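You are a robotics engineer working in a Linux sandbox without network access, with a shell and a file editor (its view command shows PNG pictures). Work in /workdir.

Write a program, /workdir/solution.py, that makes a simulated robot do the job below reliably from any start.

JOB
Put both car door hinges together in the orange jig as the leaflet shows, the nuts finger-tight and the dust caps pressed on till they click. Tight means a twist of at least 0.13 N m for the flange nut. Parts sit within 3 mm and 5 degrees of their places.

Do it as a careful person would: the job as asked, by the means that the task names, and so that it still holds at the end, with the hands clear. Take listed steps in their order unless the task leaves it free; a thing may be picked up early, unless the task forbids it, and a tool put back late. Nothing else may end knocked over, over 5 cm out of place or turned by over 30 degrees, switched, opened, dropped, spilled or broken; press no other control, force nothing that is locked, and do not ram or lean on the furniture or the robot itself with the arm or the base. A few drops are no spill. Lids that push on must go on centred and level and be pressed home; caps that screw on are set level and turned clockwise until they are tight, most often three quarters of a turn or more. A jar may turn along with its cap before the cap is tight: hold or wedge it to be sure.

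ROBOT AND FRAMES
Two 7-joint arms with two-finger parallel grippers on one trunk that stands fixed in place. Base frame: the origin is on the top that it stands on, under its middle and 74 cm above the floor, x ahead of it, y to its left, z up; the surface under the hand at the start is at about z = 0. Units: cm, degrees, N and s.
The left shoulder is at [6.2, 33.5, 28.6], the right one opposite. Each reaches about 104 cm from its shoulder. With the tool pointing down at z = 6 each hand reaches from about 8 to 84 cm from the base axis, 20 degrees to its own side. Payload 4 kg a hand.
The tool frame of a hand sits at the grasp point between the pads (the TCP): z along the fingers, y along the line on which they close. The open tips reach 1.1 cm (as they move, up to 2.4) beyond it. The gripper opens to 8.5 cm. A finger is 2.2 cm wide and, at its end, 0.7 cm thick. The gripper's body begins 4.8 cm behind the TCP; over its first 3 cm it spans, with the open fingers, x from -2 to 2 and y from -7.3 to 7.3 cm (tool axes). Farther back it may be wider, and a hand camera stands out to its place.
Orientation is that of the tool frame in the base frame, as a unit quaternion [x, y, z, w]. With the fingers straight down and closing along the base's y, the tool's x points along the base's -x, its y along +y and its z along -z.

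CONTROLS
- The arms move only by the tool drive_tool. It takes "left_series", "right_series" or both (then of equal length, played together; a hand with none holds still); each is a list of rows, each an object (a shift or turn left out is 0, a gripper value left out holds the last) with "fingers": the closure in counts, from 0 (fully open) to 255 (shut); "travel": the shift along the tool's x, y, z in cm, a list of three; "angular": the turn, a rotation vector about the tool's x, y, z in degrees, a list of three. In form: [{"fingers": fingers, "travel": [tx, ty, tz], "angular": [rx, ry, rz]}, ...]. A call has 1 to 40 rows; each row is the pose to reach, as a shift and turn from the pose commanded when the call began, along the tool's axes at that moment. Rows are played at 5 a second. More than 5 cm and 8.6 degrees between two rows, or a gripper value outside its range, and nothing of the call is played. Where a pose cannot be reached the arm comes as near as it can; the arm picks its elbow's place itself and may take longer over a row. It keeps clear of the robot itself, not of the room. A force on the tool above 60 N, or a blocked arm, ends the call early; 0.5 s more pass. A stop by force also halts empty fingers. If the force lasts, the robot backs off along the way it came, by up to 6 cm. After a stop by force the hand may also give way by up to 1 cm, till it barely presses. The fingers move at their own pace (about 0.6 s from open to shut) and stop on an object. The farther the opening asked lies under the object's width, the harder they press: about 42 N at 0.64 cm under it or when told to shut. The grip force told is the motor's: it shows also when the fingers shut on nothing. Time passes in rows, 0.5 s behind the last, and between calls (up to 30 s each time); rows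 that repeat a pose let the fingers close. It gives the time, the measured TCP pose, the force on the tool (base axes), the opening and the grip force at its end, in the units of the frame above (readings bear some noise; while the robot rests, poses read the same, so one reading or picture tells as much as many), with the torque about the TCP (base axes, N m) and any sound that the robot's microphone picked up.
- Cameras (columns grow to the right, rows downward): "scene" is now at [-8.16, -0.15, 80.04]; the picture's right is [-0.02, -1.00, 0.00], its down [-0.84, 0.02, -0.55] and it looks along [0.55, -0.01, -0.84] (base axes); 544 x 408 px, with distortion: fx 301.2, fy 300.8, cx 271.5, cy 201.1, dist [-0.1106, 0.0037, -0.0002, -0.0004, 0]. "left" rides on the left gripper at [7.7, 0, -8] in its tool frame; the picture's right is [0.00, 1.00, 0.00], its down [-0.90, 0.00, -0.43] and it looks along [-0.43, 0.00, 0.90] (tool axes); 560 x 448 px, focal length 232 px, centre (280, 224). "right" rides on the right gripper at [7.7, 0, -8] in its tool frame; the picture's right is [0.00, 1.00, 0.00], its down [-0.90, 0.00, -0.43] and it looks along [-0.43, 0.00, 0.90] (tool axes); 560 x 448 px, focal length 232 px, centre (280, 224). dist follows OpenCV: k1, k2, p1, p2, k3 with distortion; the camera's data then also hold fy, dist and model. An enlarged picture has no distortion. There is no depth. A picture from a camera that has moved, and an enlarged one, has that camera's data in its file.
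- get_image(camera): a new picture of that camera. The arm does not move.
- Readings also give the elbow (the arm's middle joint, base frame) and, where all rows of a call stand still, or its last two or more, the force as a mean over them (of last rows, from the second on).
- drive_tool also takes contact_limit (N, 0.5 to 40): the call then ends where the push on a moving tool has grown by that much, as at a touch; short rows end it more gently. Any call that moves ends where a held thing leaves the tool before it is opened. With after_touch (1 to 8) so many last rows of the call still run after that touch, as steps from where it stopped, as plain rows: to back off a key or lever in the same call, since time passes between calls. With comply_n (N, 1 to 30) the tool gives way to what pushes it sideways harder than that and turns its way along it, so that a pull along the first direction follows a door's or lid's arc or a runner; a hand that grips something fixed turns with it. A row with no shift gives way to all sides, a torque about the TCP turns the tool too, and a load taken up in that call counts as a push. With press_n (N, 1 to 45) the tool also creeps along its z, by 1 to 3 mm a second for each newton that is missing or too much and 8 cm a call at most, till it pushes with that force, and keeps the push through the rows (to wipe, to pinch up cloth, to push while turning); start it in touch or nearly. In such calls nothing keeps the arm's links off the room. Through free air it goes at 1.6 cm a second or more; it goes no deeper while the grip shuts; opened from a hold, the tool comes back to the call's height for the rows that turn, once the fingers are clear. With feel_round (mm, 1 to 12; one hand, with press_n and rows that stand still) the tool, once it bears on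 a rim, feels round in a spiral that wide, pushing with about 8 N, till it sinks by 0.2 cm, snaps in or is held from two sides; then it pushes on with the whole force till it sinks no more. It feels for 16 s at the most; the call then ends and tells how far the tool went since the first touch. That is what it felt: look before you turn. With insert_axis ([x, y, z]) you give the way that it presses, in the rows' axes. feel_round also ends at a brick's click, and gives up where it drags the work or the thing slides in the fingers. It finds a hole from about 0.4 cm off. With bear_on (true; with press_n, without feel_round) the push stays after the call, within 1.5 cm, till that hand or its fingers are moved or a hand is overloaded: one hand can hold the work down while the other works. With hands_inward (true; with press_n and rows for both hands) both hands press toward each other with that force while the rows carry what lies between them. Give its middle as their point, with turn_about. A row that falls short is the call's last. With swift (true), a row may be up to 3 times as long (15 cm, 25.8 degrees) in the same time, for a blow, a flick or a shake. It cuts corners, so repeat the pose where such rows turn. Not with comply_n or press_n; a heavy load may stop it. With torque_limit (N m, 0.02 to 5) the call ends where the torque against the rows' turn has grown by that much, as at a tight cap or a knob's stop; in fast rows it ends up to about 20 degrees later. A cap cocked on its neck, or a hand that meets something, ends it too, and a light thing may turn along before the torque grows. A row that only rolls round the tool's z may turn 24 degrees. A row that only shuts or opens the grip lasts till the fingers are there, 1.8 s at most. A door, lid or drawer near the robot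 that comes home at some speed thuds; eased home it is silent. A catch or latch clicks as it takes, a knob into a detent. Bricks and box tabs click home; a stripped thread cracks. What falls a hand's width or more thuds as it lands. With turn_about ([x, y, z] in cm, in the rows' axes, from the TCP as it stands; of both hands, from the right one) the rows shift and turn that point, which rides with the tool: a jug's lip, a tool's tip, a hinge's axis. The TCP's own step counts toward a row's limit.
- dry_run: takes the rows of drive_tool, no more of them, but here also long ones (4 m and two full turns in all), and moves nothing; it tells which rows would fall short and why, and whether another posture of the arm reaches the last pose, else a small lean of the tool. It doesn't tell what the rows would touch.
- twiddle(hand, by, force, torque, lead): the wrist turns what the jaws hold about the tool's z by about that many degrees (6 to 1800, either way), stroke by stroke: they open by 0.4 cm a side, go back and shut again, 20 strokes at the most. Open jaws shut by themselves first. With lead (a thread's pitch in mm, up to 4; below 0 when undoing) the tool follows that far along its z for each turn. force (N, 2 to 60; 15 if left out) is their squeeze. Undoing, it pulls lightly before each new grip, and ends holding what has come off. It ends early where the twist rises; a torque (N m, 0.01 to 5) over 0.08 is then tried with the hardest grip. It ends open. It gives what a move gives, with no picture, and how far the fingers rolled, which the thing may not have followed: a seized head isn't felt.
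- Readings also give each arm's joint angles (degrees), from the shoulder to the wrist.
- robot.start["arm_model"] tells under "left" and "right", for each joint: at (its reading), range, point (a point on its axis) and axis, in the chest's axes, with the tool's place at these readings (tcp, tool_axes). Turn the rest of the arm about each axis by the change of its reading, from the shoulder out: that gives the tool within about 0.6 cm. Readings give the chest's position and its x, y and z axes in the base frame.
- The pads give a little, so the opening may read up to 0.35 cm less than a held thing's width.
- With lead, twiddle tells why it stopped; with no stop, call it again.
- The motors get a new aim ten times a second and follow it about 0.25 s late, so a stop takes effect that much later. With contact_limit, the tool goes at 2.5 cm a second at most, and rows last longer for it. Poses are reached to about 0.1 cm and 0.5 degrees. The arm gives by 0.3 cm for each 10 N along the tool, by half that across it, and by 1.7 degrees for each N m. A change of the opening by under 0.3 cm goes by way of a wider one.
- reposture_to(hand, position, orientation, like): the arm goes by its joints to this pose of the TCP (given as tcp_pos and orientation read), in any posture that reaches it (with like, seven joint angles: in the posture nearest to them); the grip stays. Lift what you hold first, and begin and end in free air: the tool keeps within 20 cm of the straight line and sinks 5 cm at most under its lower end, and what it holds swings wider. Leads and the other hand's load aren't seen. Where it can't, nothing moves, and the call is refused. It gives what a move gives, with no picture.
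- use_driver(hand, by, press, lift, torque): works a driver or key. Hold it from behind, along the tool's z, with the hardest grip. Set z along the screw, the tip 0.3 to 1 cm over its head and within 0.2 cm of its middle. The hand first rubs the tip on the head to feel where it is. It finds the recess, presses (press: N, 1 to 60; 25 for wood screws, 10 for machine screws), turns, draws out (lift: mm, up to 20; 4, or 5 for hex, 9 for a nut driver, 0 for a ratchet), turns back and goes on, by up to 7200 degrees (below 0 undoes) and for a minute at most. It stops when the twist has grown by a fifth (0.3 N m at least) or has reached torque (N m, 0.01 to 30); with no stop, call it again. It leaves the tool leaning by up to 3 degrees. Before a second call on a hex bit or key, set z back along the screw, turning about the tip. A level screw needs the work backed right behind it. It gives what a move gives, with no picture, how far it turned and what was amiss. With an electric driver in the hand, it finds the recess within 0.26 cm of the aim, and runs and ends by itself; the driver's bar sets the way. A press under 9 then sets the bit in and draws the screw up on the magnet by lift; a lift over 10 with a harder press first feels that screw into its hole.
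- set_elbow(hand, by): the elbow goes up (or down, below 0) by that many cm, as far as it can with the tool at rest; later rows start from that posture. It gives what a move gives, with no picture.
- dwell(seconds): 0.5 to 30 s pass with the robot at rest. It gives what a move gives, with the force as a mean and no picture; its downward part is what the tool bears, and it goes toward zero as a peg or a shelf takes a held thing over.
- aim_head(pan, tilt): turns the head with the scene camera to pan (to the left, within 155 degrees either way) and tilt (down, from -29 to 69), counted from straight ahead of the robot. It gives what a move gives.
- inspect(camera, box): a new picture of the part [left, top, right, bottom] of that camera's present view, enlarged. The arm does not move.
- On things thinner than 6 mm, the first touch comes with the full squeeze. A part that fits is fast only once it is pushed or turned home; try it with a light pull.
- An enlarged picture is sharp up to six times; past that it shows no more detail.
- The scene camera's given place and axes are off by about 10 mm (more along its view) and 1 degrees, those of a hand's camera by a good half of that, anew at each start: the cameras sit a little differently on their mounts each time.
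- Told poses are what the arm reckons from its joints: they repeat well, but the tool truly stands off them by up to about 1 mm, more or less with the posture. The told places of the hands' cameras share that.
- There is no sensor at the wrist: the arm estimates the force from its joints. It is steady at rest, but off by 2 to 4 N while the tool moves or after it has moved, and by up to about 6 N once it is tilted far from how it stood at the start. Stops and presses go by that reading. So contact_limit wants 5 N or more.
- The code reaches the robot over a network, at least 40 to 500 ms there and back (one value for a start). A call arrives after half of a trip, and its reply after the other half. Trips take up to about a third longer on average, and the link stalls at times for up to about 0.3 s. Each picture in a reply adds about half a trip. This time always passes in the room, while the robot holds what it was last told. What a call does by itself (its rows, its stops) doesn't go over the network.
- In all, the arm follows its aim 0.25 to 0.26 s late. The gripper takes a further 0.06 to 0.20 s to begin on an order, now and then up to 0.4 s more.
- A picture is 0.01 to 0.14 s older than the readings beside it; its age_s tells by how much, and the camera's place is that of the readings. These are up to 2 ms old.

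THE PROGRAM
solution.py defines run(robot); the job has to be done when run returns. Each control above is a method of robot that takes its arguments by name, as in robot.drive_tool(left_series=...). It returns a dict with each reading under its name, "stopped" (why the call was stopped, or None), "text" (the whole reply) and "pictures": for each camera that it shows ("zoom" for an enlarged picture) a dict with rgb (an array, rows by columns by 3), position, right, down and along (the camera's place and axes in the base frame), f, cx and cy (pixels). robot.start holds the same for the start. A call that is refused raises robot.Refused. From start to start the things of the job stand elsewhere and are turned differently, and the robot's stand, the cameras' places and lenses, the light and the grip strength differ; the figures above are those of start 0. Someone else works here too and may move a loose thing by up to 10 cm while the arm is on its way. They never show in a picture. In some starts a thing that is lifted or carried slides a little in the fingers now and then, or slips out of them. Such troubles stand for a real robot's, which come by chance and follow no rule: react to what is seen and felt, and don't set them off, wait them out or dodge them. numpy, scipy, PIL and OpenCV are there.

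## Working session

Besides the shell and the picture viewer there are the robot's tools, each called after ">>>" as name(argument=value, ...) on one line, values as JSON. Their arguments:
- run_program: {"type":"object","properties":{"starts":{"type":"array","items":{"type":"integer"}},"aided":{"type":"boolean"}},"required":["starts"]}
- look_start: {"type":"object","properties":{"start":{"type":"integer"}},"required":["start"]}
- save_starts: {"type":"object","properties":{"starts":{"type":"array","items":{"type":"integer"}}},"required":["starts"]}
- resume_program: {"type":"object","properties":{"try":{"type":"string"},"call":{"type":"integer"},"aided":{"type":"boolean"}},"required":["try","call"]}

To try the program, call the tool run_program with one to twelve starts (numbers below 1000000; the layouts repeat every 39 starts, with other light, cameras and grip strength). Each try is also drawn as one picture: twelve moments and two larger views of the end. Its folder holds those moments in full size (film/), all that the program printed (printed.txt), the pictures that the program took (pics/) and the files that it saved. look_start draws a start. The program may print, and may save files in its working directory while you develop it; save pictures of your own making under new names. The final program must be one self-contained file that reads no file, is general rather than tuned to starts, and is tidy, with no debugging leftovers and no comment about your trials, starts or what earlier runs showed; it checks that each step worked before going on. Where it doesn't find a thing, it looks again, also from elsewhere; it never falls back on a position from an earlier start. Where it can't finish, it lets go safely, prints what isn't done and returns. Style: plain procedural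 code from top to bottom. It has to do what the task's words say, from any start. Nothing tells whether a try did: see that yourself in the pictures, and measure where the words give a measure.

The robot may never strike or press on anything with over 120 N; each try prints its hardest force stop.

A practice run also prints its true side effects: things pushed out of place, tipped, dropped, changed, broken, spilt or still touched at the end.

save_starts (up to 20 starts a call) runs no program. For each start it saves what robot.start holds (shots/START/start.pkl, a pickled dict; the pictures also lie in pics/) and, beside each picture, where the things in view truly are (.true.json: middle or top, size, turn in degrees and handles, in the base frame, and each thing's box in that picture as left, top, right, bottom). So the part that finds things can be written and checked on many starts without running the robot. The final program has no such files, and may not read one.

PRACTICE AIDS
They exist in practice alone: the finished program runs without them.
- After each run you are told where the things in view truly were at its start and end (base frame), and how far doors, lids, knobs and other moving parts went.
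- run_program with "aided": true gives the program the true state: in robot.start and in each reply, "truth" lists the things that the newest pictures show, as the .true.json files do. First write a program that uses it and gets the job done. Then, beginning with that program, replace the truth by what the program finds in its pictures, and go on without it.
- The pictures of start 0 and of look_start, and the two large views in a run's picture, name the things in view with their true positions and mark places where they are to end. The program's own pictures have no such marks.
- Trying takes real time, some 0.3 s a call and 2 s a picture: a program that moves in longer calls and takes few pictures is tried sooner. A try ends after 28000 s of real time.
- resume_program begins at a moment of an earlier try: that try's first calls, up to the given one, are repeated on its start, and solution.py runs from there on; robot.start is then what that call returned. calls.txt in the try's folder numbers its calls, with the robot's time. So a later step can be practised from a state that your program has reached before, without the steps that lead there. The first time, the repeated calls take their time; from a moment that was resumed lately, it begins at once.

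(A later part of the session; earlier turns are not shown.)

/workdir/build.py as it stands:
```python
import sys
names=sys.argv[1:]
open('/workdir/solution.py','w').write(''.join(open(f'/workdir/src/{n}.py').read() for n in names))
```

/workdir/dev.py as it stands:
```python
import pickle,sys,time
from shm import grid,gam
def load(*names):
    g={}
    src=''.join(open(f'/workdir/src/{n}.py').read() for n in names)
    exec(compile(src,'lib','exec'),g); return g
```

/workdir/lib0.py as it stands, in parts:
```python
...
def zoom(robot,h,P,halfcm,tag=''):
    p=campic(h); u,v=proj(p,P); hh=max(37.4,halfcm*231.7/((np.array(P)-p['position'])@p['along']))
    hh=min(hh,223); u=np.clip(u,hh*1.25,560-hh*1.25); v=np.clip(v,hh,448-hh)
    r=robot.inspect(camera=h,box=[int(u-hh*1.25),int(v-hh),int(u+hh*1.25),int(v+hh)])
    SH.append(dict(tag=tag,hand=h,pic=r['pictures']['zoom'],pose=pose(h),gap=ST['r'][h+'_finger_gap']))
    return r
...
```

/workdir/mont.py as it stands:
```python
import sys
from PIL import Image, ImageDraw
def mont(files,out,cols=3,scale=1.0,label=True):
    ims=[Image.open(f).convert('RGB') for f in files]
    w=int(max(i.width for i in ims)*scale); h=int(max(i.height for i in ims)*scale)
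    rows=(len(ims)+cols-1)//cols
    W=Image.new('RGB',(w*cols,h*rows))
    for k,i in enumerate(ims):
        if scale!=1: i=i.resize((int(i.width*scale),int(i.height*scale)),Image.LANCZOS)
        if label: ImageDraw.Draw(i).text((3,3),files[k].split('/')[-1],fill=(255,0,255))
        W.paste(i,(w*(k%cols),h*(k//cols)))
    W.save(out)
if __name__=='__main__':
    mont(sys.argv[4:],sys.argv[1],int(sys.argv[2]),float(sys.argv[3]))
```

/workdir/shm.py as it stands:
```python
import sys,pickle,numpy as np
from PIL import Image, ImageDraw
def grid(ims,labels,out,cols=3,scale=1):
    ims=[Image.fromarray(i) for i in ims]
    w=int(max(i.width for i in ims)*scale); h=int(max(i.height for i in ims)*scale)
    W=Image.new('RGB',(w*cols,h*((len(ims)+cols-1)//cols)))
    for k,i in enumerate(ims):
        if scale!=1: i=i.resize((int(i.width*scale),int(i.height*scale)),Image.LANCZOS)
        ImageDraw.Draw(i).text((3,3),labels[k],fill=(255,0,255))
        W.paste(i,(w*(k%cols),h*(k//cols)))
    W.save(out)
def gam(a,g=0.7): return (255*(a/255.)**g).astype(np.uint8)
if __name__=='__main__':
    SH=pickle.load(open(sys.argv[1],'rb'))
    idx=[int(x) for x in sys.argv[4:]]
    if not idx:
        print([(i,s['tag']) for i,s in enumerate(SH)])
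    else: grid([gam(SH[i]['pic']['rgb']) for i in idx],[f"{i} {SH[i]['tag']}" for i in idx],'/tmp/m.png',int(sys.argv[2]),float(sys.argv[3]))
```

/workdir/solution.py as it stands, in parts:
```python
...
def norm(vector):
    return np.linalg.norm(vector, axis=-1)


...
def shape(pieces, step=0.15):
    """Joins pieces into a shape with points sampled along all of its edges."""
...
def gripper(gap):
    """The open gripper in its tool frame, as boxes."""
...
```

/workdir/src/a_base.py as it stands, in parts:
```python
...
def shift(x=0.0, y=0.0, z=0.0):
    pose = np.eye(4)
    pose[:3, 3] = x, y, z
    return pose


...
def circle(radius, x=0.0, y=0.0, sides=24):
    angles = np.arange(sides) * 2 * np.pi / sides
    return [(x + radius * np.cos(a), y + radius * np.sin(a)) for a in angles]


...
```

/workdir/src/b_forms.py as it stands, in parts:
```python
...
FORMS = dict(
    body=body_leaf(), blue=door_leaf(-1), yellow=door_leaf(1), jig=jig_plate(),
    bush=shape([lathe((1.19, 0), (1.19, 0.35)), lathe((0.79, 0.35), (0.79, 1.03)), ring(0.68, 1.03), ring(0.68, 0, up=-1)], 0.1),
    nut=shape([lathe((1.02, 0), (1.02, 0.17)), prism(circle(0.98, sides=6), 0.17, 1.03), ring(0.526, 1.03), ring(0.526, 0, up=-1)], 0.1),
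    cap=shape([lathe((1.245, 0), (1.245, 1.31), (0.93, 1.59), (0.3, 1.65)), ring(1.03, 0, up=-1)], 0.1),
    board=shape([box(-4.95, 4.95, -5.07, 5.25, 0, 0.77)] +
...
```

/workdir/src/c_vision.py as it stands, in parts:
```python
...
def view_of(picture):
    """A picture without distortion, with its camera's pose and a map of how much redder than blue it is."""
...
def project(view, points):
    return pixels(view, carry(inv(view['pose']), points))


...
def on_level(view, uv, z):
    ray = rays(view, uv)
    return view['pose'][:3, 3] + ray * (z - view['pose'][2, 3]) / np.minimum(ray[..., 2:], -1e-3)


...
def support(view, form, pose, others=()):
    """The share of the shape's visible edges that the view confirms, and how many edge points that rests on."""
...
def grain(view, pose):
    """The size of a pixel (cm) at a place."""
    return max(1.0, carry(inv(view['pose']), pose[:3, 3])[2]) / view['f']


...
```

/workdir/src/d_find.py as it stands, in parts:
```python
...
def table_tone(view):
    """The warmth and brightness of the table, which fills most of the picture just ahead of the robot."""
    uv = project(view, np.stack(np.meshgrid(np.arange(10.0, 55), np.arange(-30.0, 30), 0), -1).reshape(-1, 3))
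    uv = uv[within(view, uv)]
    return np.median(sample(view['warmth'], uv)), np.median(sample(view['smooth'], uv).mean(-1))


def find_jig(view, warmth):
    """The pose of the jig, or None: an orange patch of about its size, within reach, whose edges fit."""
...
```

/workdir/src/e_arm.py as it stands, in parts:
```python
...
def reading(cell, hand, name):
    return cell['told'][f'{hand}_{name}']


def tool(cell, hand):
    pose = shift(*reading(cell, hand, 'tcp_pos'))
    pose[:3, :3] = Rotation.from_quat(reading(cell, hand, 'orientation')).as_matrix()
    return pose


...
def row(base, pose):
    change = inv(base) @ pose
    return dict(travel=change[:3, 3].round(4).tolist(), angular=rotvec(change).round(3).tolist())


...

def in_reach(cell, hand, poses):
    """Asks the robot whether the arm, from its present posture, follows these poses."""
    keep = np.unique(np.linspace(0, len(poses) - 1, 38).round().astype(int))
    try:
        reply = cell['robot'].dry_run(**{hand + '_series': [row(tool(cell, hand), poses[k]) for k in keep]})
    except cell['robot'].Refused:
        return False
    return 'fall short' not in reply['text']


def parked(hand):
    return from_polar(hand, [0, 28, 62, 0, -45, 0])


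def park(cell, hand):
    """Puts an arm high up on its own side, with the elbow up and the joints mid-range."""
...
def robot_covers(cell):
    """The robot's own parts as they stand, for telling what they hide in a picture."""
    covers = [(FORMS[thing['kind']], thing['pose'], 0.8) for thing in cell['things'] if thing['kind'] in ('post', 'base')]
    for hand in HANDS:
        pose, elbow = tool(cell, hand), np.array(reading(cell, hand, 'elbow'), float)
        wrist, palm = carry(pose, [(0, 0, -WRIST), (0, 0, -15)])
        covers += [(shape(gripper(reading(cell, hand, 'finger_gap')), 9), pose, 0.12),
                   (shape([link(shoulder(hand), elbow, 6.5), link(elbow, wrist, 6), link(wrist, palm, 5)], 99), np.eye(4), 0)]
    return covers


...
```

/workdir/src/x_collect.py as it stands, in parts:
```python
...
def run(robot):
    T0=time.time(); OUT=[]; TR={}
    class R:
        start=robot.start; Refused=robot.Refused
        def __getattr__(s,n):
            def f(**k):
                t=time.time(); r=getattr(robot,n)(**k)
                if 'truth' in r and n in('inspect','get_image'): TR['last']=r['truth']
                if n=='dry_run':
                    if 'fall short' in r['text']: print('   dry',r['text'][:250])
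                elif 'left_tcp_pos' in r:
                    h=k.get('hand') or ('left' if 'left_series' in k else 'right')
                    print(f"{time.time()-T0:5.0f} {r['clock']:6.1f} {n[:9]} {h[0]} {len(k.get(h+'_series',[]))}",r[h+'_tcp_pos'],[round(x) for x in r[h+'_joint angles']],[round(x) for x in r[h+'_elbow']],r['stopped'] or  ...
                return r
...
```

>>> run_program(starts=[26,28,9,21], aided=true)

```text
start 26: the program crashed; ended at 58 s after 29 calls; force stops 0; side effects: none; picture: runs/012_start26/film.png
truly, at the start (base frame, cm): body leaf middle [35.9, 7.3, 2.2], turned 42.0 degrees; blue dotted door leaf middle [23.9, 31.7, 2.0], turned -176.0 degrees; flanged bush middle [27.2, 20.8, 2.0], turned 87.0 degrees; flanged bush middle [26.9, 15.4, 2.0], turned 87.0 degrees; body leaf middle [10.3, -18.0, 2.2], turned -98.0 degrees; yellow dotted door leaf middle [26.7, -28.7, 2.0], turned 158.0 degrees; flanged bush middle [19.9, -42.0, 2.0], turned 61.0 degrees; flange nut middle [17.8, 11.0, 0.5], turned 150.0 degrees; dust cap middle [33.6, 18.4, 1.6], turned 93.0 degrees; flange nut middle [31.4, -1.6, 0.5], turned -144.0 degrees; dust cap middle [17.4, -20.5, 1.3], turned -8.0 degrees; leaflet middle [52.9, -21.3, 13.3], turned -81.0 degrees; peg board middle [29.7, 17.9, 1.1], turned -93.0 degrees
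truly, at the end (base frame, cm): body leaf middle [35.9, 7.3, 2.2], turned 42.0 degrees; blue dotted door leaf middle [23.9, 31.7, 2.0], turned -176.0 degrees; flanged bush middle [27.2, 20.8, 2.0], turned 87.0 degrees; flanged bush middle [26.9, 15.4, 2.0], turned 87.0 degrees; body leaf middle [10.3, -18.0, 2.2], turned -98.0 degrees; yellow dotted door leaf middle [26.7, -28.7, 2.0], turned 158.0 degrees; flanged bush middle [19.9, -42.0, 2.0], turned 61.0 degrees; flange nut middle [17.8, 11.0, 0.5], turned 150.0 degrees; dust cap middle [33.6, 18.4, 1.6], turned 93.0 degrees; flange nut middle [31.4, -1.6, 0.5], turned -144.0 degrees; dust cap middle [17.4, -20.5, 1.3], turned -8.0 degrees; leaflet middle [52.9, -21.3, 13.3], turned -81.0 degrees; peg board middle [29.7, 17.9, 1.1], turned -93.0 degrees
    1    1.3 drive_too r 3 [50.29, -20.45, 42.03] [-12, 29, -56, 58, 24, 103, 146] [25, -38, 66]  
    6    9.4 reposture r 0 [55.85, -33.0, 62.0] [-10, 0, -9, 65, 0, 70, 0] [6, -33, 71]  
    8   10.7 drive_too l 4 [43.57, 14.52, 42.03] [3, 18, -35, 68, 10, 97, 145] [18, 33, 69]  
   16   18.7 reposture l 0 [55.83, 33.01, 62.0] [-7, -1, -7, 66, 0, 70, 0] [5, 34, 71]  
   18   19.9 aim_head r 0 [55.85, -32.98, 62.0] [-10, 0, -9, 65, 0, 70, 0] [6, -34, 71]  
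jig [17.55019008 -9.69623435  0.        ] -90.6866903181742
   27   26.1 drive_too l 19 [20.89, -2.19, 33.32] [25, 2, -37, 102, -6, 63, 12] [7, 33, 71]  
   32   30.2 drive_too l 14 [18.14, -9.92, 18.39] [60, 28, -21, 97, 11, 58, -89] [16, 17, 66]  
   37   36.3 drive_too l 24 [25.51, -5.32, 17.22] [10, 44, -71, 104, 34, 55, 57] [35, 29, 59]  
   42   40.3 drive_too l 14 [20.03, -2.91, 21.3] [18, 15, -55, 118, 12, 40, -6] [16, 31, 69]  
   46   45.3 drive_too l 19 [20.19, -9.85, 28.11] [55, 23, -24, 85, 10, 74, -119] [16, 20, 68]  
   dry left hand would fall short: row 27, 28, 29 (row 27: joint 6, 7 at its end (1 is at the shoulder); short by 0.1 cm and 39.0 degrees; another posture of the arm reaches the last pose)
   dry left hand would fall short: row 27, 28, 29, 30, 31, 32, 33 (row 27: the arm would meet the robot's body; short by 0.0 cm and 70.0 degrees; another posture of the arm reaches the last pose)
   dry left hand would fall short: row 27, 28, 29 (row 27: joint 6, 7 at its end (1 is at the shoulder); short by 0.2 cm and 56.0 degrees; another posture of the arm reaches the last pose)
   58   51.1 drive_too l 18 [55.92, 32.79, 62.07] [-2, 0, -3, 65, 0, 70, 0] [6, 34, 71]  
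   63   57.5 drive_too l 25 [20.73, -9.71, 28.43] [43, 27, -44, 84, 18, 77, 64] [20, 21, 66]  
Traceback (most recent call last):
  File "solution.py", line 791, in run
    vs=calibrate(cell,hand); j=cell['jig']['pose']
  File "solution.py", line 743, in calibrate
    raise RuntimeError(f'the {hand} camera did not get three views of the jig')
RuntimeError: the left camera did not get three views of the jig

start 28: the program crashed; ended at 51 s after 24 calls; force stops 0; side effects: none; picture: runs/012_start28/film.png
truly, at the start (base frame, cm): body leaf middle [9.1, 22.4, 2.2], turned 32.0 degrees; blue dotted door leaf middle [40.9, 6.5, 2.0], turned 141.0 degrees; flanged bush middle [20.7, 35.7, 2.0], turned 86.0 degrees; flanged bush middle [20.3, 30.3, 2.0], turned 86.0 degrees; body leaf middle [10.5, -13.7, 2.2], turned -75.0 degrees; yellow dotted door leaf middle [16.9, -4.4, 2.0], turned 9.0 degrees; flanged bush middle [30.4, -30.6, 2.0], turned 120.0 degrees; flanged bush middle [33.1, -35.3, 2.0], turned 120.0 degrees; flange nut middle [24.6, 12.9, 1.0], turned -164.0 degrees; dust cap middle [23.6, 23.9, 0.8], turned 37.0 degrees; flange nut middle [11.5, -21.3, 0.5], turned 48.0 degrees; dust cap middle [45.0, -2.6, 0.8], turned -25.0 degrees; leaflet middle [58.2, 10.9, 13.3], turned -90.0 degrees; peg board middle [23.2, 32.8, 1.1], turned -94.0 degrees; peg board middle [34.1, -31.6, 1.1], turned -60.0 degrees
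truly, at the end (base frame, cm): body leaf middle [9.1, 22.4, 2.2], turned 32.0 degrees; blue dotted door leaf middle [40.9, 6.5, 2.0], turned 141.0 degrees; flanged bush middle [20.7, 35.7, 2.0], turned 86.0 degrees; flanged bush middle [20.3, 30.3, 2.0], turned 86.0 degrees; body leaf middle [10.5, -13.7, 2.2], turned -75.0 degrees; yellow dotted door leaf middle [16.9, -4.4, 2.0], turned 9.0 degrees; flanged bush middle [30.4, -30.6, 2.0], turned 120.0 degrees; flanged bush middle [33.1, -35.3, 2.0], turned 120.0 degrees; flange nut middle [24.6, 12.9, 1.0], turned -164.0 degrees; dust cap middle [23.6, 23.9, 0.8], turned 37.0 degrees; flange nut middle [11.5, -21.3, 0.5], turned 48.0 degrees; dust cap middle [45.0, -2.6, 0.8], turned -25.0 degrees; leaflet middle [58.2, 10.9, 13.3], turned -90.0 degrees; peg board middle [23.2, 32.8, 1.1], turned -94.0 degrees
    1    1.4 drive_too l 4 [46.65, 49.94, 42.01] [5, 20, 45, 66, -14, 99, -145] [21, 32, 68]  
    7    9.4 reposture l 0 [55.85, 32.99, 61.95] [10, -1, 10, 66, 0, 70, 0] [5, 34, 71]  
    9   10.9 drive_too r 4 [37.52, 1.1, 42.02] [46, 22, -2, 59, 1, 100, 132] [17, -22, 68]  
   15   18.3 reposture r 0 [55.91, -33.03, 62.03] [13, -1, 13, 66, 0, 70, 0] [6, -34, 71]  
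   17   19.5 aim_head r 0 [55.91, -33.01, 62.03] [13, -1, 13, 66, 0, 70, 0] [6, -34, 71]  
jig [25.911967   -0.52532513  0.        ] -89.88128588019282
   26   25.2 drive_too l 18 [23.31, 4.71, 33.28] [35, -7, -23, 110, 1, 62, -3] [2, 37, 70]  
   31   29.4 drive_too l 14 [23.47, -4.43, 17.3] [62, 29, -18, 98, 24, 64, -110] [16, 15, 65]  
   37   35.5 drive_too l 24 [33.51, 4.32, 17.17] [-9, 43, -70, 106, 30, 58, 60] [34, 38, 60]  
   41   39.7 drive_too l 14 [24.09, 4.54, 21.28] [10, 5, -54, 125, 14, 39, -18] [10, 33, 71]  
   46   44.0 drive_too l 15 [23.66, -5.53, 27.19] [53, 26, -33, 86, 26, 83, -115] [18, 19, 66]  
   52   50.5 drive_too l 26 [33.94, 4.59, 27.26] [-14, 46, -90, 95, 33, 78, 58] [35, 41, 58]  
Traceback (most recent call last):
  File "solution.py", line 791, in run
    vs=calibrate(cell,hand); j=cell['jig']['pose']
  File "solution.py", line 743, in calibrate
    raise RuntimeError(f'the {hand} camera did not get three views of the jig')
RuntimeError: the left camera did not get three views of the jig

start 9: the program crashed; ended at 54 s after 24 calls; force stops 0; side effects: none; picture: runs/012_start9/film.png
truly, at the start (base frame, cm): body leaf middle [72.7, -14.7, 2.2], turned 176.0 degrees; blue dotted door leaf middle [47.2, 17.6, 2.0], turned 96.0 degrees; flanged bush middle [79.6, 14.8, 2.0], turned 34.0 degrees; flanged bush middle [75.1, 11.8, 2.0], turned 34.0 degrees; body leaf middle [38.9, 18.0, 2.2], turned 70.0 degrees; yellow dotted door leaf middle [36.9, -2.3, 2.0], turned -18.0 degrees; flanged bush middle [30.1, 13.1, 2.0], turned -2.0 degrees; flanged bush middle [24.7, 13.3, 2.0], turned -2.0 degrees; flange nut middle [63.5, -7.7, 0.5], turned -54.0 degrees; dust cap middle [82.4, 21.5, 0.8], turned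 -117.0 degrees; flange nut middle [30.0, 20.0, 0.5], turned -132.0 degrees; dust cap middle [28.1, 0.4, 0.8], turned 108.0 degrees; leaflet middle [45.2, -25.8, 13.3], turned -173.0 degrees; peg board middle [27.3, 10.5, 1.1], turned 178.0 degrees
truly, at the end (base frame, cm): body leaf middle [72.7, -14.7, 2.2], turned 176.0 degrees; blue dotted door leaf middle [47.2, 17.6, 2.0], turned 96.0 degrees; flanged bush middle [79.6, 14.8, 2.0], turned 34.0 degrees; flanged bush middle [75.1, 11.8, 2.0], turned 34.0 degrees; body leaf middle [38.9, 18.0, 2.2], turned 70.0 degrees; yellow dotted door leaf middle [36.9, -2.3, 2.0], turned -18.0 degrees; flanged bush middle [30.1, 13.1, 2.0], turned -2.0 degrees; flanged bush middle [24.7, 13.3, 2.0], turned -2.0 degrees; flange nut middle [63.5, -7.7, 0.5], turned -54.0 degrees; dust cap middle [82.4, 21.5, 0.8], turned -117.0 degrees; flange nut middle [30.0, 20.0, 0.5], turned -132.0 degrees; dust cap middle [28.1, 0.4, 0.8], turned 108.0 degrees; peg board middle [78.9, 11.1, 1.1], turned -146.0 degrees; peg board middle [27.3, 10.5, 1.1], turned 178.0 degrees
    1    1.3 drive_too l 3 [39.57, 23.49, 42.0] [-33, 10, -59, 80, 9, 95, 154] [12, 37, 70]  
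    6    9.9 reposture l 0 [55.87, 33.01, 62.01] [-20, 0, -19, 65, -1, 70, 1] [5, 33, 71]  
    8   11.4 drive_too r 4 [45.1, -9.04, 42.02] [14, 23, -31, 60, 12, 100, 139] [22, -30, 67]  
   15   19.3 reposture r 0 [55.84, -33.03, 62.03] [-1, -1, -1, 66, 0, 70, 1] [5, -33, 71]  
   18   20.6 aim_head r 0 [55.85, -33.0, 62.01] [-1, -1, -1, 66, 0, 70, 1] [5, -33, 71]  
jig [55.22578322 10.71206402  0.        ] -179.9086680821195
   26   25.8 drive_too l 13 [50.12, 13.51, 33.14] [-2, 16, -29, 87, 3, 64, 1] [17, 34, 69]  
   32   30.5 drive_too l 14 [50.46, 2.93, 17.33] [40, 37, -4, 82, 20, 62, -100] [26, 17, 62]  
   38   37.1 drive_too l 24 [55.73, 14.54, 17.23] [-19, 47, -57, 85, 29, 60, 63] [35, 44, 58]  
   43   41.6 drive_too l 14 [50.03, 12.28, 21.24] [-5, 25, -37, 101, 14, 45, -9] [23, 35, 67]  
   49   46.3 drive_too l 15 [50.14, 2.68, 27.11] [38, 32, -9, 71, 21, 78, -104] [24, 20, 64]  
   56   53.4 drive_too l 26 [55.3, 15.01, 27.33] [-19, 40, -59, 76, 22, 73, 72] [31, 42, 61]  
Traceback (most recent call last):
  File "solution.py", line 791, in run
    vs=calibrate(cell,hand); j=cell['jig']['pose']
  File "solution.py", line 743, in calibrate
    raise RuntimeError(f'the {hand} camera did not get three views of the jig')
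RuntimeError: the left camera did not get three views of the jig

start 21: the program crashed; ended at 51 s after 24 calls; force stops 0; side effects: none; picture: runs/012_start21/film.png
truly, at the start (base frame, cm): body leaf middle [44.3, 40.3, 2.2], turned -165.0 degrees; blue dotted door leaf middle [36.3, 12.1, 2.0], turned -139.0 degrees; flanged bush middle [17.6, 39.6, 2.0], turned 110.0 degrees; flanged bush middle [19.4, 34.5, 2.0], turned 110.0 degrees; body leaf middle [35.8, -42.4, 2.2], turned 69.0 degrees; yellow dotted door leaf middle [34.5, -14.2, 2.0], turned -134.0 degrees; flanged bush middle [30.4, -28.3, 2.0], turned 110.0 degrees; flanged bush middle [32.3, -33.4, 2.0], turned 110.0 degrees; flange nut middle [25.4, 38.3, 1.3], turned 5.0 degrees; dust cap middle [20.2, 18.4, 0.8], turned -129.0 degrees; flange nut middle [37.3, -3.0, 0.5], turned 117.0 degrees; dust cap middle [12.5, -6.7, 0.8], turned -133.0 degrees; leaflet middle [55.6, 7.6, 13.3], turned -88.0 degrees; peg board middle [21.0, 38.0, 1.1], turned -70.0 degrees
truly, at the end (base frame, cm): body leaf middle [44.3, 40.3, 2.2], turned -165.0 degrees; blue dotted door leaf middle [36.3, 12.1, 2.0], turned -139.0 degrees; flanged bush middle [17.6, 39.6, 2.0], turned 110.0 degrees; flanged bush middle [19.4, 34.5, 2.0], turned 110.0 degrees; body leaf middle [35.8, -42.4, 2.2], turned 69.0 degrees; yellow dotted door leaf middle [34.5, -14.2, 2.0], turned -134.0 degrees; flanged bush middle [30.4, -28.3, 2.0], turned 110.0 degrees; flanged bush middle [32.3, -33.4, 2.0], turned 110.0 degrees; flange nut middle [25.4, 38.3, 1.3], turned 5.0 degrees; dust cap middle [20.2, 18.4, 0.8], turned -129.0 degrees; flange nut middle [37.3, -3.0, 0.5], turned 117.0 degrees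; dust cap middle [12.5, -6.7, 0.8], turned -133.0 degrees; leaflet middle [55.6, 7.6, 13.3], turned -88.0 degrees; peg board middle [21.0, 38.0, 1.1], turned -70.0 degrees
    1    1.0 drive_too l 2 [43.2, 56.2, 41.95] [-12, 18, 31, 66, -9, 98, -140] [19, 36, 68]  
    6    8.8 reposture l 0 [55.87, 32.98, 61.99] [1, -1, 1, 66, 0, 70, 0] [5, 34, 71]  
    8    9.9 drive_too r 2 [37.49, 3.4, 42.04] [48, 24, -2, 55, 1, 101, 130] [18, -20, 67]  
   15   17.2 reposture r 0 [55.9, -33.0, 62.02] [12, -1, 12, 66, 0, 70, 0] [6, -34, 71]  
   17   18.4 aim_head r 0 [55.9, -32.98, 62.01] [12, -1, 12, 66, 0, 70, 0] [6, -34, 71]  
jig [26.83175148  4.52179676  0.        ] -88.86265202022987
   26   24.4 drive_too l 17 [24.19, 9.89, 33.38] [22, -14, -23, 114, -6, 64, 6] [-3, 38, 69]  
   32   28.9 drive_too l 14 [24.38, 0.43, 17.24] [54, 25, -23, 107, 26, 61, -116] [17, 19, 67]  
   37   35.3 drive_too l 24 [34.23, 9.65, 17.28] [-20, 45, -77, 110, 33, 60, 56] [33, 44, 59]  
   41   38.7 drive_too l 10 [29.53, 11.45, 21.23] [-37, 21, -83, 123, 14, 44, 27] [17, 43, 68]  
   46   44.0 drive_too l 19 [24.54, -0.48, 27.27] [44, 21, -38, 94, 25, 80, -118] [17, 23, 68]  
   53   50.6 drive_too l 26 [34.92, 9.75, 27.17] [-23, 47, -94, 98, 33, 80, 56] [33, 46, 58]  
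Traceback (most recent call last):
  File "solution.py", line 791, in run
    vs=calibrate(cell,hand); j=cell['jig']['pose']
  File "solution.py", line 743, in calibrate
    raise RuntimeError(f'the {hand} camera did not get three views of the jig')
RuntimeError: the left camera did not get three views of the jig
```

```bash
ls /workdir/runs
```

```text
002_start7
004_start7
005_start7
006_start7
007_start7
008_start7
009_start7
010_start7
011_start7
012_start21
012_start26
012_start28
012_start9
```

```bash
cd /workdir && ls runs/012_start28/pics && python3 mont.py /tmp/m.png 4 0.7 runs/012_start28/pics/*zoom.png runs/012_start26/pics/*zoom.png && cat > t.py <<'E'
from dev import *
import json,glob
from PIL import Image
globals().update(load('a_base','b_forms','c_vision','d_find','e_arm'))
for f in sorted(glob.glob('runs/012_start28/pics/*zoom.png')):
    p=json.load(open(f[:-3]+'json')); 
    if '00' in f: print(p)
    p['rgb']=np.array(Image.open(f).convert('RGB')); v=view_of(p); tone=table_tone(v); print(f,tone,v['f'],grain(v, shift(*on_level(v, v['centre'], 0))))
    j=find_jig(v,0.37); print(None if j is None else (j[:3,3],support(v,FORMS['jig'],j)))
E
python3 t.py
```

```text
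000_left.json
000_left.png
000_right.json
000_right.png
000_scene.json
000_scene.png
008_scene.json
008_scene.png
012_zoom.json
012_zoom.png
015_zoom.json
015_zoom.png
019_zoom.json
019_zoom.png
022_zoom.json
022_zoom.png
026_zoom.json
026_zoom.png
030_zoom.json
030_zoom.png
runs/012_start28/pics/012_zoom.png (np.float32(0.33372155), np.float32(92.58084)) 477.0 0.09192136826956394
(array([25.2938935 , -0.78808396,  0.66605436]), (np.float64(0.6197386992135789), 1743))
runs/012_start28/pics/015_zoom.png (np.float32(0.32671642), np.float32(97.156586)) 444.3 0.06227250533156867
(array([25.79968749, -0.39123653,  0.50022138]), (np.float64(0.6061936173504898), 1623))
runs/012_start28/pics/019_zoom.png (np.float32(0.33514273), np.float32(86.89518)) 444.3 0.06176321018270828
(array([25.01387128, -0.0662354 ,  0.7102997 ]), (np.float64(0.614452186044077), 1563))
runs/012_start28/pics/022_zoom.png (np.float32(0.33986244), np.float32(82.46108)) 455.2 0.06948012142563487
(array([25.2654282 , -0.62493473,  0.62191395]), (np.float64(0.6260301341996065), 1763))
runs/012_start28/pics/026_zoom.png (np.float32(0.3368798), np.float32(98.56015)) 467.5 0.08075200498605259
(array([25.96513065, -0.36314793,  0.54897253]), (np.float64(0.6261563033030901), 1667))
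runs/012_start28/pics/030_zoom.png (np.float32(0.33400878), np.float32(90.94985)) 470.1 0.08010964586998301
(array([24.85354505, -0.09575213,  0.75587346]), (np.float64(0.6098282891729311), 1700))
```

View /tmp/m.png

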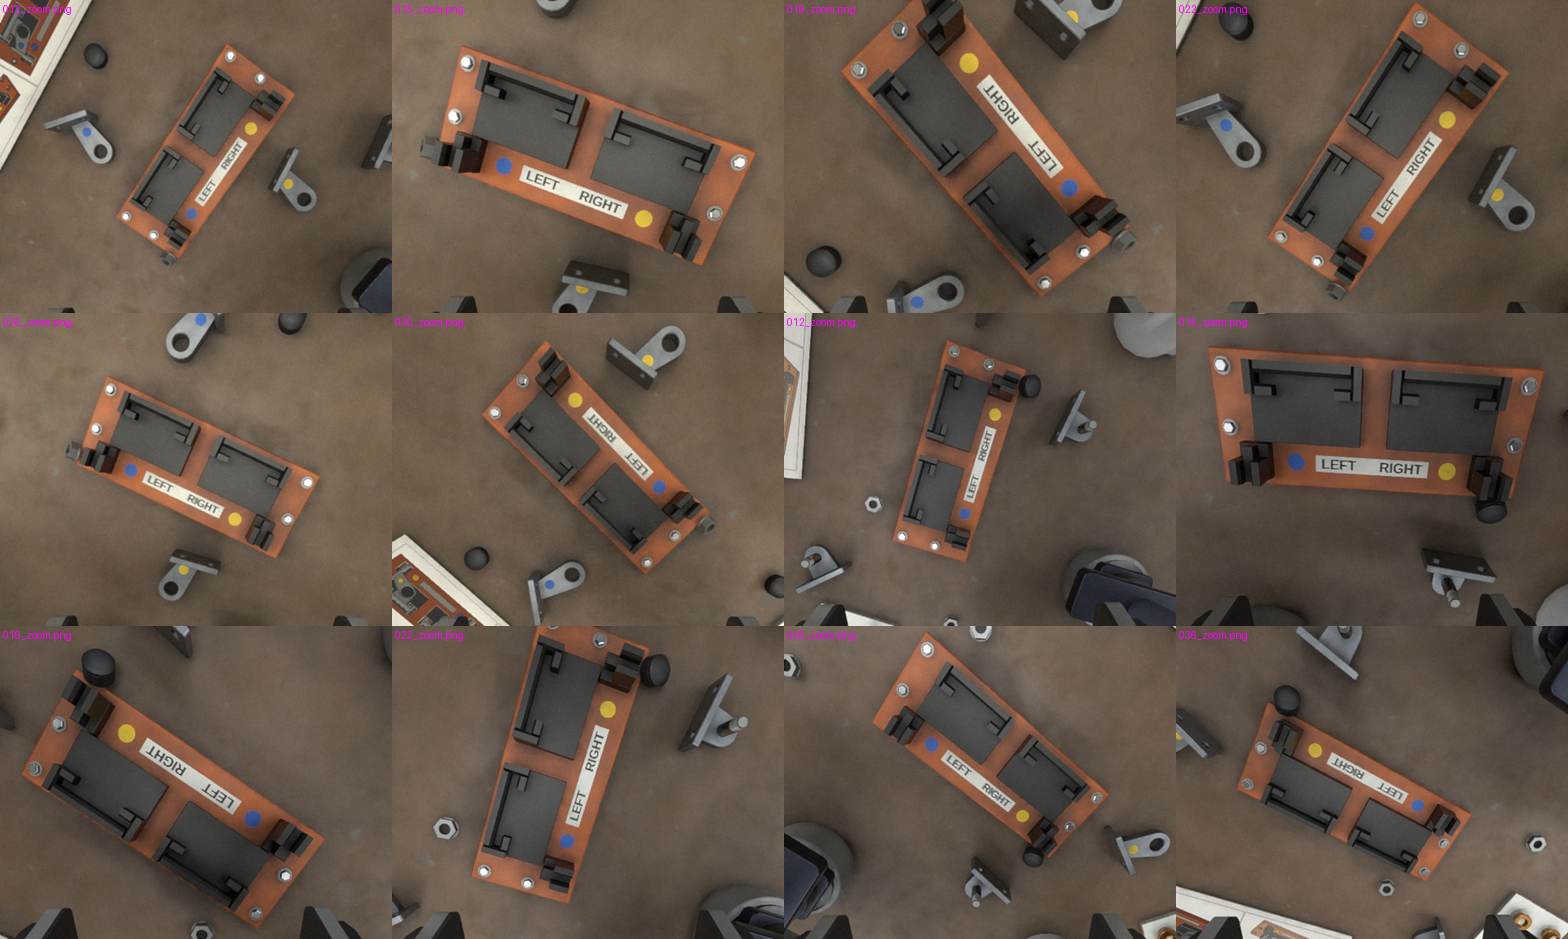

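```bash
cd /workdir && python3 - <<'E'
s=open('src/e_arm.py').read()
s=s.replace("shape(gripper(reading(cell, hand, 'finger_gap')), 9)","shape(gripper(reading(cell, hand, 'finger_gap'))[1:], 9)")
a=s.index('def in_reach'); b=s.index('def parked')
s=s[:a]+'''def in_reach(cell, hand, poses):
    """Asks the robot whether the arm, from its present posture, follows these poses."""
    rows, last = [], np.zeros(3)
    for k in np.unique(np.linspace(0, len(poses) - 1, 38).round().astype(int)):
        rows.append(row(tool(cell, hand), poses[k]))
        spin = np.array(rows[-1]['angular'])
        last = min(spin, spin * (1 - 360 / (norm(spin) + 1e-9)), key=lambda way: norm(way - last))
        rows[-1]['angular'] = last.tolist()
    try:
        return 'fall short' not in cell['robot'].dry_run(**{hand + '_series': rows})['text']
    except cell['robot'].Refused:
        return False


'''+s[b:]
open('src/e_arm.py','w').write(s)
s=open('src/x_collect.py').read()
s=s.replace("elif 'left_tcp_pos' in r:","elif 'left_tcp_pos' in r and n!='aim_head':").replace('''print(f"{time''','''print(file=LOG,flush=True,*(f"{time''').replace("""if 'out of reach' in r['text'] else '')""","""if 'out of reach' in r['text'] else ''))""").replace("T0=time.time();","T0=time.time(); LOG=open('log.txt','w');")
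open('src/x_collect.py','w').write(s)
E
python3 build.py a_base b_forms c_vision d_find e_arm f_setup x_collect && python3 -m py_compile solution.py
```

```text
(no output)
```

>>> run_program(starts=[26,9], aided=true)

```text
start 26: the program ran to its end; ended at 102 s after 74 calls; force stops 0; side effects: none; picture: runs/013_start26/film.png
truly, at the start (base frame, cm): body leaf middle [35.9, 7.3, 2.2], turned 42.0 degrees; blue dotted door leaf middle [23.9, 31.7, 2.0], turned -176.0 degrees; flanged bush middle [27.2, 20.8, 2.0], turned 87.0 degrees; flanged bush middle [26.9, 15.4, 2.0], turned 87.0 degrees; body leaf middle [10.3, -18.0, 2.2], turned -98.0 degrees; yellow dotted door leaf middle [26.7, -28.7, 2.0], turned 158.0 degrees; flanged bush middle [19.9, -42.0, 2.0], turned 61.0 degrees; flange nut middle [17.8, 11.0, 0.5], turned 150.0 degrees; dust cap middle [33.6, 18.4, 1.6], turned 93.0 degrees; flange nut middle [31.4, -1.6, 0.5], turned -144.0 degrees; dust cap middle [17.4, -20.5, 1.3], turned -8.0 degrees; leaflet middle [52.9, -21.3, 13.3], turned -81.0 degrees; peg board middle [29.7, 17.9, 1.1], turned -93.0 degrees
truly, at the end (base frame, cm): body leaf middle [35.9, 7.3, 2.2], turned 42.0 degrees; blue dotted door leaf middle [23.9, 31.7, 2.0], turned -176.0 degrees; flanged bush middle [27.2, 20.8, 2.0], turned 87.0 degrees; flanged bush middle [26.9, 15.4, 2.0], turned 87.0 degrees; body leaf middle [10.3, -18.0, 2.2], turned -98.0 degrees; yellow dotted door leaf middle [26.7, -28.7, 2.0], turned 158.0 degrees; flange nut middle [17.8, 11.0, 0.5], turned 150.0 degrees; dust cap middle [33.6, 18.4, 1.6], turned 93.0 degrees; flange nut middle [31.4, -1.6, 0.5], turned -144.0 degrees; dust cap middle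 [17.4, -20.5, 1.3], turned -8.0 degrees; peg board middle [29.7, 17.9, 1.1], turned -93.0 degrees
jig [17.55962498 -9.69310284  0.        ] -90.72736131405875
left trim [ 0.482  0.352 -0.015] [ 0.34 -0.44  0.48] jig [20.334 -9.913] -90.09 [np.float64(0.63), np.float64(0.62), np.float64(0.56)] (np.float32(0.26881438), np.float32(83.55429))
right trim [ 0.188 -0.767 -0.   ] [-0.19 -0.27  0.56] jig [20.278 -9.842] -90.63 [np.float64(0.63), np.float64(0.6), np.float64(0.59)] (np.float32(0.35482964), np.float32(100.46892))

start 9: the program crashed; ended at 70 s after 37 calls; force stops 0; side effects: none; picture: runs/013_start9/film.png
truly, at the start (base frame, cm): body leaf middle [72.7, -14.7, 2.2], turned 176.0 degrees; blue dotted door leaf middle [47.2, 17.6, 2.0], turned 96.0 degrees; flanged bush middle [79.6, 14.8, 2.0], turned 34.0 degrees; flanged bush middle [75.1, 11.8, 2.0], turned 34.0 degrees; body leaf middle [38.9, 18.0, 2.2], turned 70.0 degrees; yellow dotted door leaf middle [36.9, -2.3, 2.0], turned -18.0 degrees; flanged bush middle [30.1, 13.1, 2.0], turned -2.0 degrees; flanged bush middle [24.7, 13.3, 2.0], turned -2.0 degrees; flange nut middle [63.5, -7.7, 0.5], turned -54.0 degrees; dust cap middle [82.4, 21.5, 0.8], turned -117.0 degrees; flange nut middle [30.0, 20.0, 0.5], turned -132.0 degrees; dust cap middle [28.1, 0.4, 0.8], turned 108.0 degrees; leaflet middle [45.2, -25.8, 13.3], turned -173.0 degrees; peg board middle [27.3, 10.5, 1.1], turned 178.0 degrees
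truly, at the end (base frame, cm): body leaf middle [72.7, -14.7, 2.2], turned 176.0 degrees; blue dotted door leaf middle [47.2, 17.6, 2.0], turned 96.0 degrees; flanged bush middle [79.6, 14.8, 2.0], turned 34.0 degrees; flanged bush middle [75.1, 11.8, 2.0], turned 34.0 degrees; body leaf middle [38.9, 18.0, 2.2], turned 70.0 degrees; yellow dotted door leaf middle [36.9, -2.3, 2.0], turned -18.0 degrees; flanged bush middle [30.1, 13.1, 2.0], turned -2.0 degrees; flanged bush middle [24.7, 13.3, 2.0], turned -2.0 degrees; flange nut middle [63.5, -7.7, 0.5], turned -54.0 degrees; dust cap middle [82.4, 21.5, 0.8], turned -117.0 degrees; flange nut middle [30.0, 20.0, 0.5], turned -132.0 degrees; dust cap middle [28.1, 0.4, 0.8], turned 108.0 degrees; leaflet middle [45.2, -25.8, 13.3], turned -173.0 degrees; peg board middle [27.3, 10.5, 1.1], turned 178.0 degrees
jig [55.24277065 10.68327528  0.        ] 179.90101635272674
left trim [-0.304 -0.333  0.396] [-0.79 -0.54  1.13] jig [55.043  9.751] 179.04 [np.float64(0.69), np.float64(0.68), np.float64(0.68)] (np.float32(0.4190094), np.float32(69.1904))
right trim [-0.115 -0.087  1.475] [ 0.24 -0.25  0.75] jig [54.997  9.69 ] 179.73 [np.float64(0.65), np.float64(0.65), np.float64(0.62)] (np.float32(0.48169702), np.float32(66.971436))
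Traceback (most recent call last):
  File "solution.py", line 802, in run
    if mine: keep(look_at(cell,p,45,52,[hand]),'survey')
                  ~~~~~~~^^^^^^^^^^^^^^^^^^^^^
  File "solution.py", line 688, in look_at
    move(cell, hand, way, gap=8.5, rest=3)
    ~~~~^^^^^^^^^^^^^^^^^^^^^^^^^^^^^^^^^^
  File "solution.py", line 580, in move
    raise RuntimeError(stop or f'the {hand} arm fell short')
RuntimeError: stopped in row 11 (right hand): the arm was blocked (upper arm on something outside); the commanded pose is now the measured one
```

```bash
cd /workdir && cat runs/013_start9/log.txt; echo; cat runs/013_start26/log.txt
```

```text
    2    1.3 drive_too l 3 [39.56, 23.59, 42.0] [-33, 10, -59, 80, 9, 95, 155] [11, 37, 70]  
   10    9.9 reposture l 0 [55.89, 33.01, 62.0] [-16, 0, -16, 65, -1, 70, 1] [5, 33, 71]  
   13   11.4 drive_too r 4 [45.11, -9.03, 42.01] [14, 23, -31, 60, 12, 100, 139] [22, -30, 67]  
   21   19.3 reposture r 0 [55.88, -33.06, 61.99] [-1, -1, -1, 66, 0, 70, 1] [5, -33, 71]  
   31   26.2 drive_too l 13 [50.11, 13.36, 33.22] [0, 16, -26, 87, 2, 64, 1] [17, 34, 69]  
   38   31.1 drive_too l 14 [50.52, 2.93, 17.27] [41, 37, -2, 82, 18, 62, -99] [26, 17, 62]  
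   43   35.5 drive_too l 12 [57.58, 8.31, 18.39] [14, 54, -23, 48, 11, 93, -19] [39, 25, 53]  
   51   41.4 drive_too l 16 [21.33, 29.06, 35.48] [-42, -22, -15, 115, -19, 94, 119] [-6, 22, 67]  
   55   45.0 drive_too l 11 [49.44, 25.87, 35.24] [-30, 13, -41, 89, 0, 69, 52] [13, 38, 70]  
   59   48.5 drive_too l 11 [77.17, 31.7, 32.0] [-21, 48, -35, 44, 5, 71, 60] [35, 45, 57]  
   64   52.1 drive_too l 11 [55.88, 33.08, 62.05] [-24, 0, -23, 65, -1, 70, 0] [6, 33, 71]  
   68   56.3 drive_too r 16 [49.89, 1.47, 33.21] [26, 24, -17, 74, 6, 68, -4] [22, -26, 67]  
   74   61.0 drive_too r 14 [59.04, 1.57, 17.31] [16, 59, -33, 44, 13, 85, 77] [41, -24, 51]  
   81   65.6 drive_too r 14 [45.13, 4.98, 15.44] [69, 32, 17, 103, 31, 32, -26] [15, -12, 64]  
   86   70.2 drive_too r 13 [24.14, -10.64, 32.68] [46, -11, 2, 114, -7, 66, 44] [1, -39, 70] stopped in row 11 (right hand): the arm was blocked (upper arm on something outside); the commanded pose is now the measured one 

    1    1.2 drive_too r 3 [50.34, -20.48, 41.95] [-13, 29, -56, 59, 24, 103, 146] [25, -38, 66]  
    9    9.2 reposture r 0 [55.84, -33.06, 61.99] [-12, 0, -11, 66, -1, 70, 1] [6, -33, 71]  
   11   10.6 drive_too l 4 [43.58, 14.57, 41.99] [2, 18, -35, 68, 10, 97, 145] [18, 33, 69]  
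   19   18.6 reposture l 0 [55.86, 32.99, 62.01] [-7, 0, -7, 66, 0, 70, 0] [5, 34, 71]  
   30   26.0 drive_too l 19 [20.88, -2.07, 33.07] [24, 2, -38, 103, -6, 63, 12] [7, 33, 71]  
   36   30.3 drive_too l 14 [18.1, -9.94, 18.47] [59, 28, -21, 97, 11, 58, -88] [16, 17, 66]  
   44   36.5 drive_too l 24 [19.14, -5.2, 17.98] [34, 25, -57, 117, 44, 46, 29] [21, 24, 67]  
   51   41.5 drive_too l 13 [9.37, 22.39, 36.02] [4, -36, -21, 115, -12, 98, 66] [-19, 36, 62]  
   55   44.3 drive_too l 10 [28.62, 29.32, 35.22] [-9, -20, -1, 115, -13, 76, 70] [-8, 31, 68]  
   58   47.3 drive_too l 11 [55.9, 33.13, 61.93] [-16, 0, -15, 66, -1, 70, 1] [6, 33, 71]  
   63   51.5 drive_too r 18 [17.81, -15.19, 33.17] [13, -29, -23, 121, -14, 72, 21] [-14, -38, 65]  
   69   55.8 drive_too r 14 [27.85, -14.87, 17.24] [14, 12, -12, 124, -15, 50, 113] [15, -32, 70]  
   73   59.6 drive_too r 9 [20.34, -8.93, 18.3] [78, 11, 6, 122, 14, 55, 17] [8, -25, 70]  
   81   66.0 drive_too r 20 [10.28, -52.22, 35.01] [6, -22, 63, 106, 10, 96, 84] [-9, -35, 68]  
   87   70.0 drive_too r 16 [15.3, -14.98, 35.2] [46, -16, 4, 113, -14, 84, 80] [-2, -42, 69]  
   90   73.4 drive_too r 13 [34.76, -42.57, 36.02] [17, -3, 34, 99, 2, 83, 77] [5, -34, 71]  
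   92   76.2 drive_too r 10 [34.32, -17.68, 35.22] [31, -3, 16, 103, -14, 76, 77] [5, -34, 71]  
   96   79.9 drive_too r 15 [18.51, -50.78, 14.68] [-19, 18, 57, 131, -23, 56, 122] [19, -38, 68]  
   99   83.1 drive_too r 12 [29.31, -34.21, 15.53] [14, 14, 34, 128, -18, 55, 122] [17, -31, 69]  
  102   85.5 drive_too r 8 [22.62, -23.07, 14.99] [37, 10, 18, 133, -10, 52, 108] [12, -29, 70]  
  106   87.9 drive_too r 8 [15.46, -16.82, 16.03] [57, 9, 2, 132, -4, 54, 98] [10, -28, 70]  
  108   90.5 drive_too r 9 [32.83, -7.68, 13.88] [40, 18, 10, 125, -30, 34, 114] [16, -25, 69]  
  111   92.9 drive_too r 8 [35.9, 0.71, 15.39] [54, 24, 18, 111, -29, 40, 74] [17, -20, 67]  
  113   95.3 drive_too r 8 [21.85, 5.98, 13.73] [62, 26, 7, 111, -26, 44, 83] [15, -17, 66]  
  116   97.5 drive_too r 7 [33.76, 12.76, 14.5] [56, 38, 10, 86, -25, 58, 86] [21, -12, 62]  
  119   99.3 drive_too r 5 [37.63, 13.27, 14.85] [53, 41, 10, 78, -24, 63, 86] [23, -11, 60]  
  121  101.7 drive_too r 8 [23.91, 25.15, 15.33] [82, 39, 21, 83, -26, 48, 38] [10, -6, 61]  
```

View /workdir/runs/013_start9/film.png

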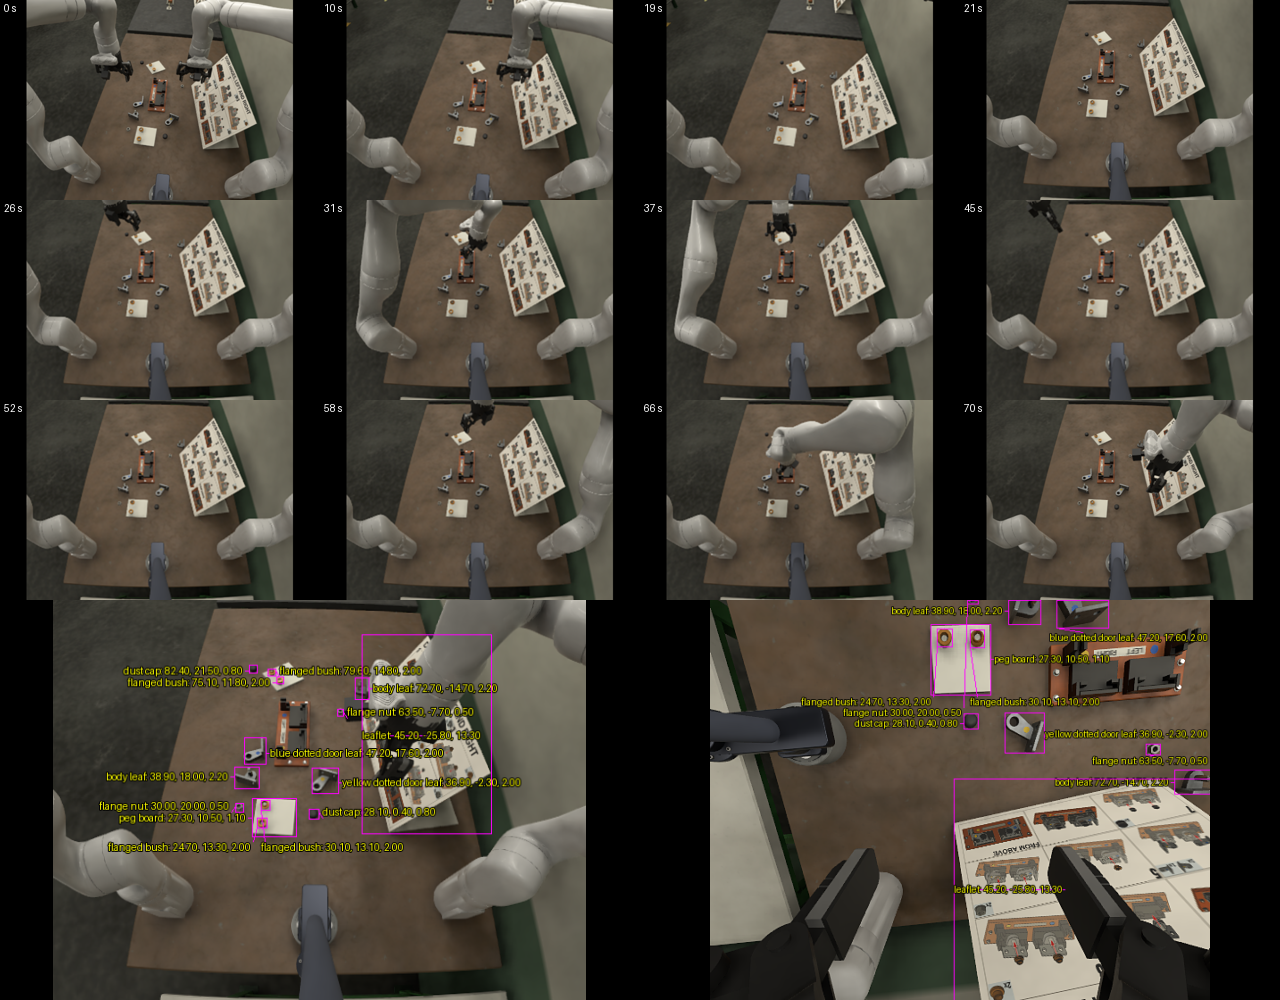

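```bash
cd /workdir && cat wall.py | head -40; cat runs/013_start9/calls.txt | tail -4 | cut -c1-600; ls runs/013_start9/film; cat > t.py <<'E'
from dev import *
globals().update(load('a_base','b_forms','c_vision','d_find','e_arm'))
J=pickle.load(open('jigs.pkl','rb'))
ims=[];lab=[]
for s in (9,10,0,34):
    S=pickle.load(open(f'shots/{s}/start.pkl','rb'))
    for c in ('scene','left' if s in(0,34) else 'right'):
        v=view_of(S['pictures'][c]); im=gam(v['rgb']).copy(); sg=1 if s in(0,34) else -1
        for y,col in((35,(255,0,0)),(40,(0,255,0)),(45,(0,0,255)),(50,(255,255,0))):
            for u,w in project(v,[(x,sg*y,0) for x in range(-20,120,3)]):
                if abs(u)<2000 and abs(w)<2000: cv2.circle(im,(int(u),int(w)),1,col,-1)
        ims.append(im); lab.append(f"{s} {c} {S['left_elbow']} {S['right_elbow']}")
grid(ims,lab,'/tmp/m.png',4,0.8)
E
python3 t.py
```

```text
from fitdims import *
import json
C=[mk(s) for s in pickle.load(open('runs/009_start7/sh.pkl','rb'))]
def plane(i,a,b):
    r=[rays(C[i],((u-476*(i%4))/.85,(v-380*(i//4))/.85)) for u,v in (a,b)]; n=np.cross(*r); return n/norm(n),C[i]['pose'][:3,3]
def green(view):
    im=view['smooth']; g=(im[...,1]-im[...,0])/(im.sum(-1)+30)
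    return g>0.05
P=[]
for i in (3,4):
    m=green(C[i]); pts=[]
    for u in (range(460,555,5) if i==3 else list(range(2,55,4))+list(range(540,559,3))):
        v=np.flatnonzero(m[:,u]); 
        if len(v)>10: pts.append((u,v[0]))
    r=rays(C[i],pts); n=np.linalg.svd(r)[2][-1]; P.append((n,C[i]['pose'][:3,3]))
for y in(-20,0,20):
    print(y,np.linalg.solve([P[0][0],P[1][0],[0,1,0]],[P[0][0]@P[0][1],P[1][0]@P[1][1],y]))
def sv(s):
    p=pickle.load(open(f'shots/{s}/start.pkl','rb'))['pictures']['scene']; T=np.eye(4); T[:3,:3]=np.array([p['right'],p['down'],p['along']]).T; T[:3,3]=p['position']
    K=np.array([[p['f'],0,p['cx']],[0,p['fy'],p['cy']],[0,0,1]])
    def f(u,v,z=0):
        q=cv2.undistortPoints(np.array([[[u,v]]],float),K,p['dist'])[0,0]; d=T[:3,:3]@[q[0],q[1],1]; return (T[:3,3]+d*(z-T[2,3])/d[2]).round(0)[:2]
    return f
f=sv(7); print('7',[f(u-544,v-816) for u,v in((668,880),(1006,910),(1051,1147),(583,1102))])
f=sv(0); print('0',[f(u,v) for u,v in((178,64),(357,65),(447,383),(99,391))])
f=sv(10); print('10',[f(u-544,v) for u,v in((748,83),(900,88),(640,400),(990,400))])
34 65.6 s drive_tool
35 65.8 s inspect
36 67.5 s dry_run
37 70.2 s drive_tool
00_0s.png
01_10s.png
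02_19s.png
03_21s.png
04_26s.png
05_31s.png
06_37s.png
07_45s.png
08_52s.png
09_58s.png
10_66s.png
11_70s.png
```

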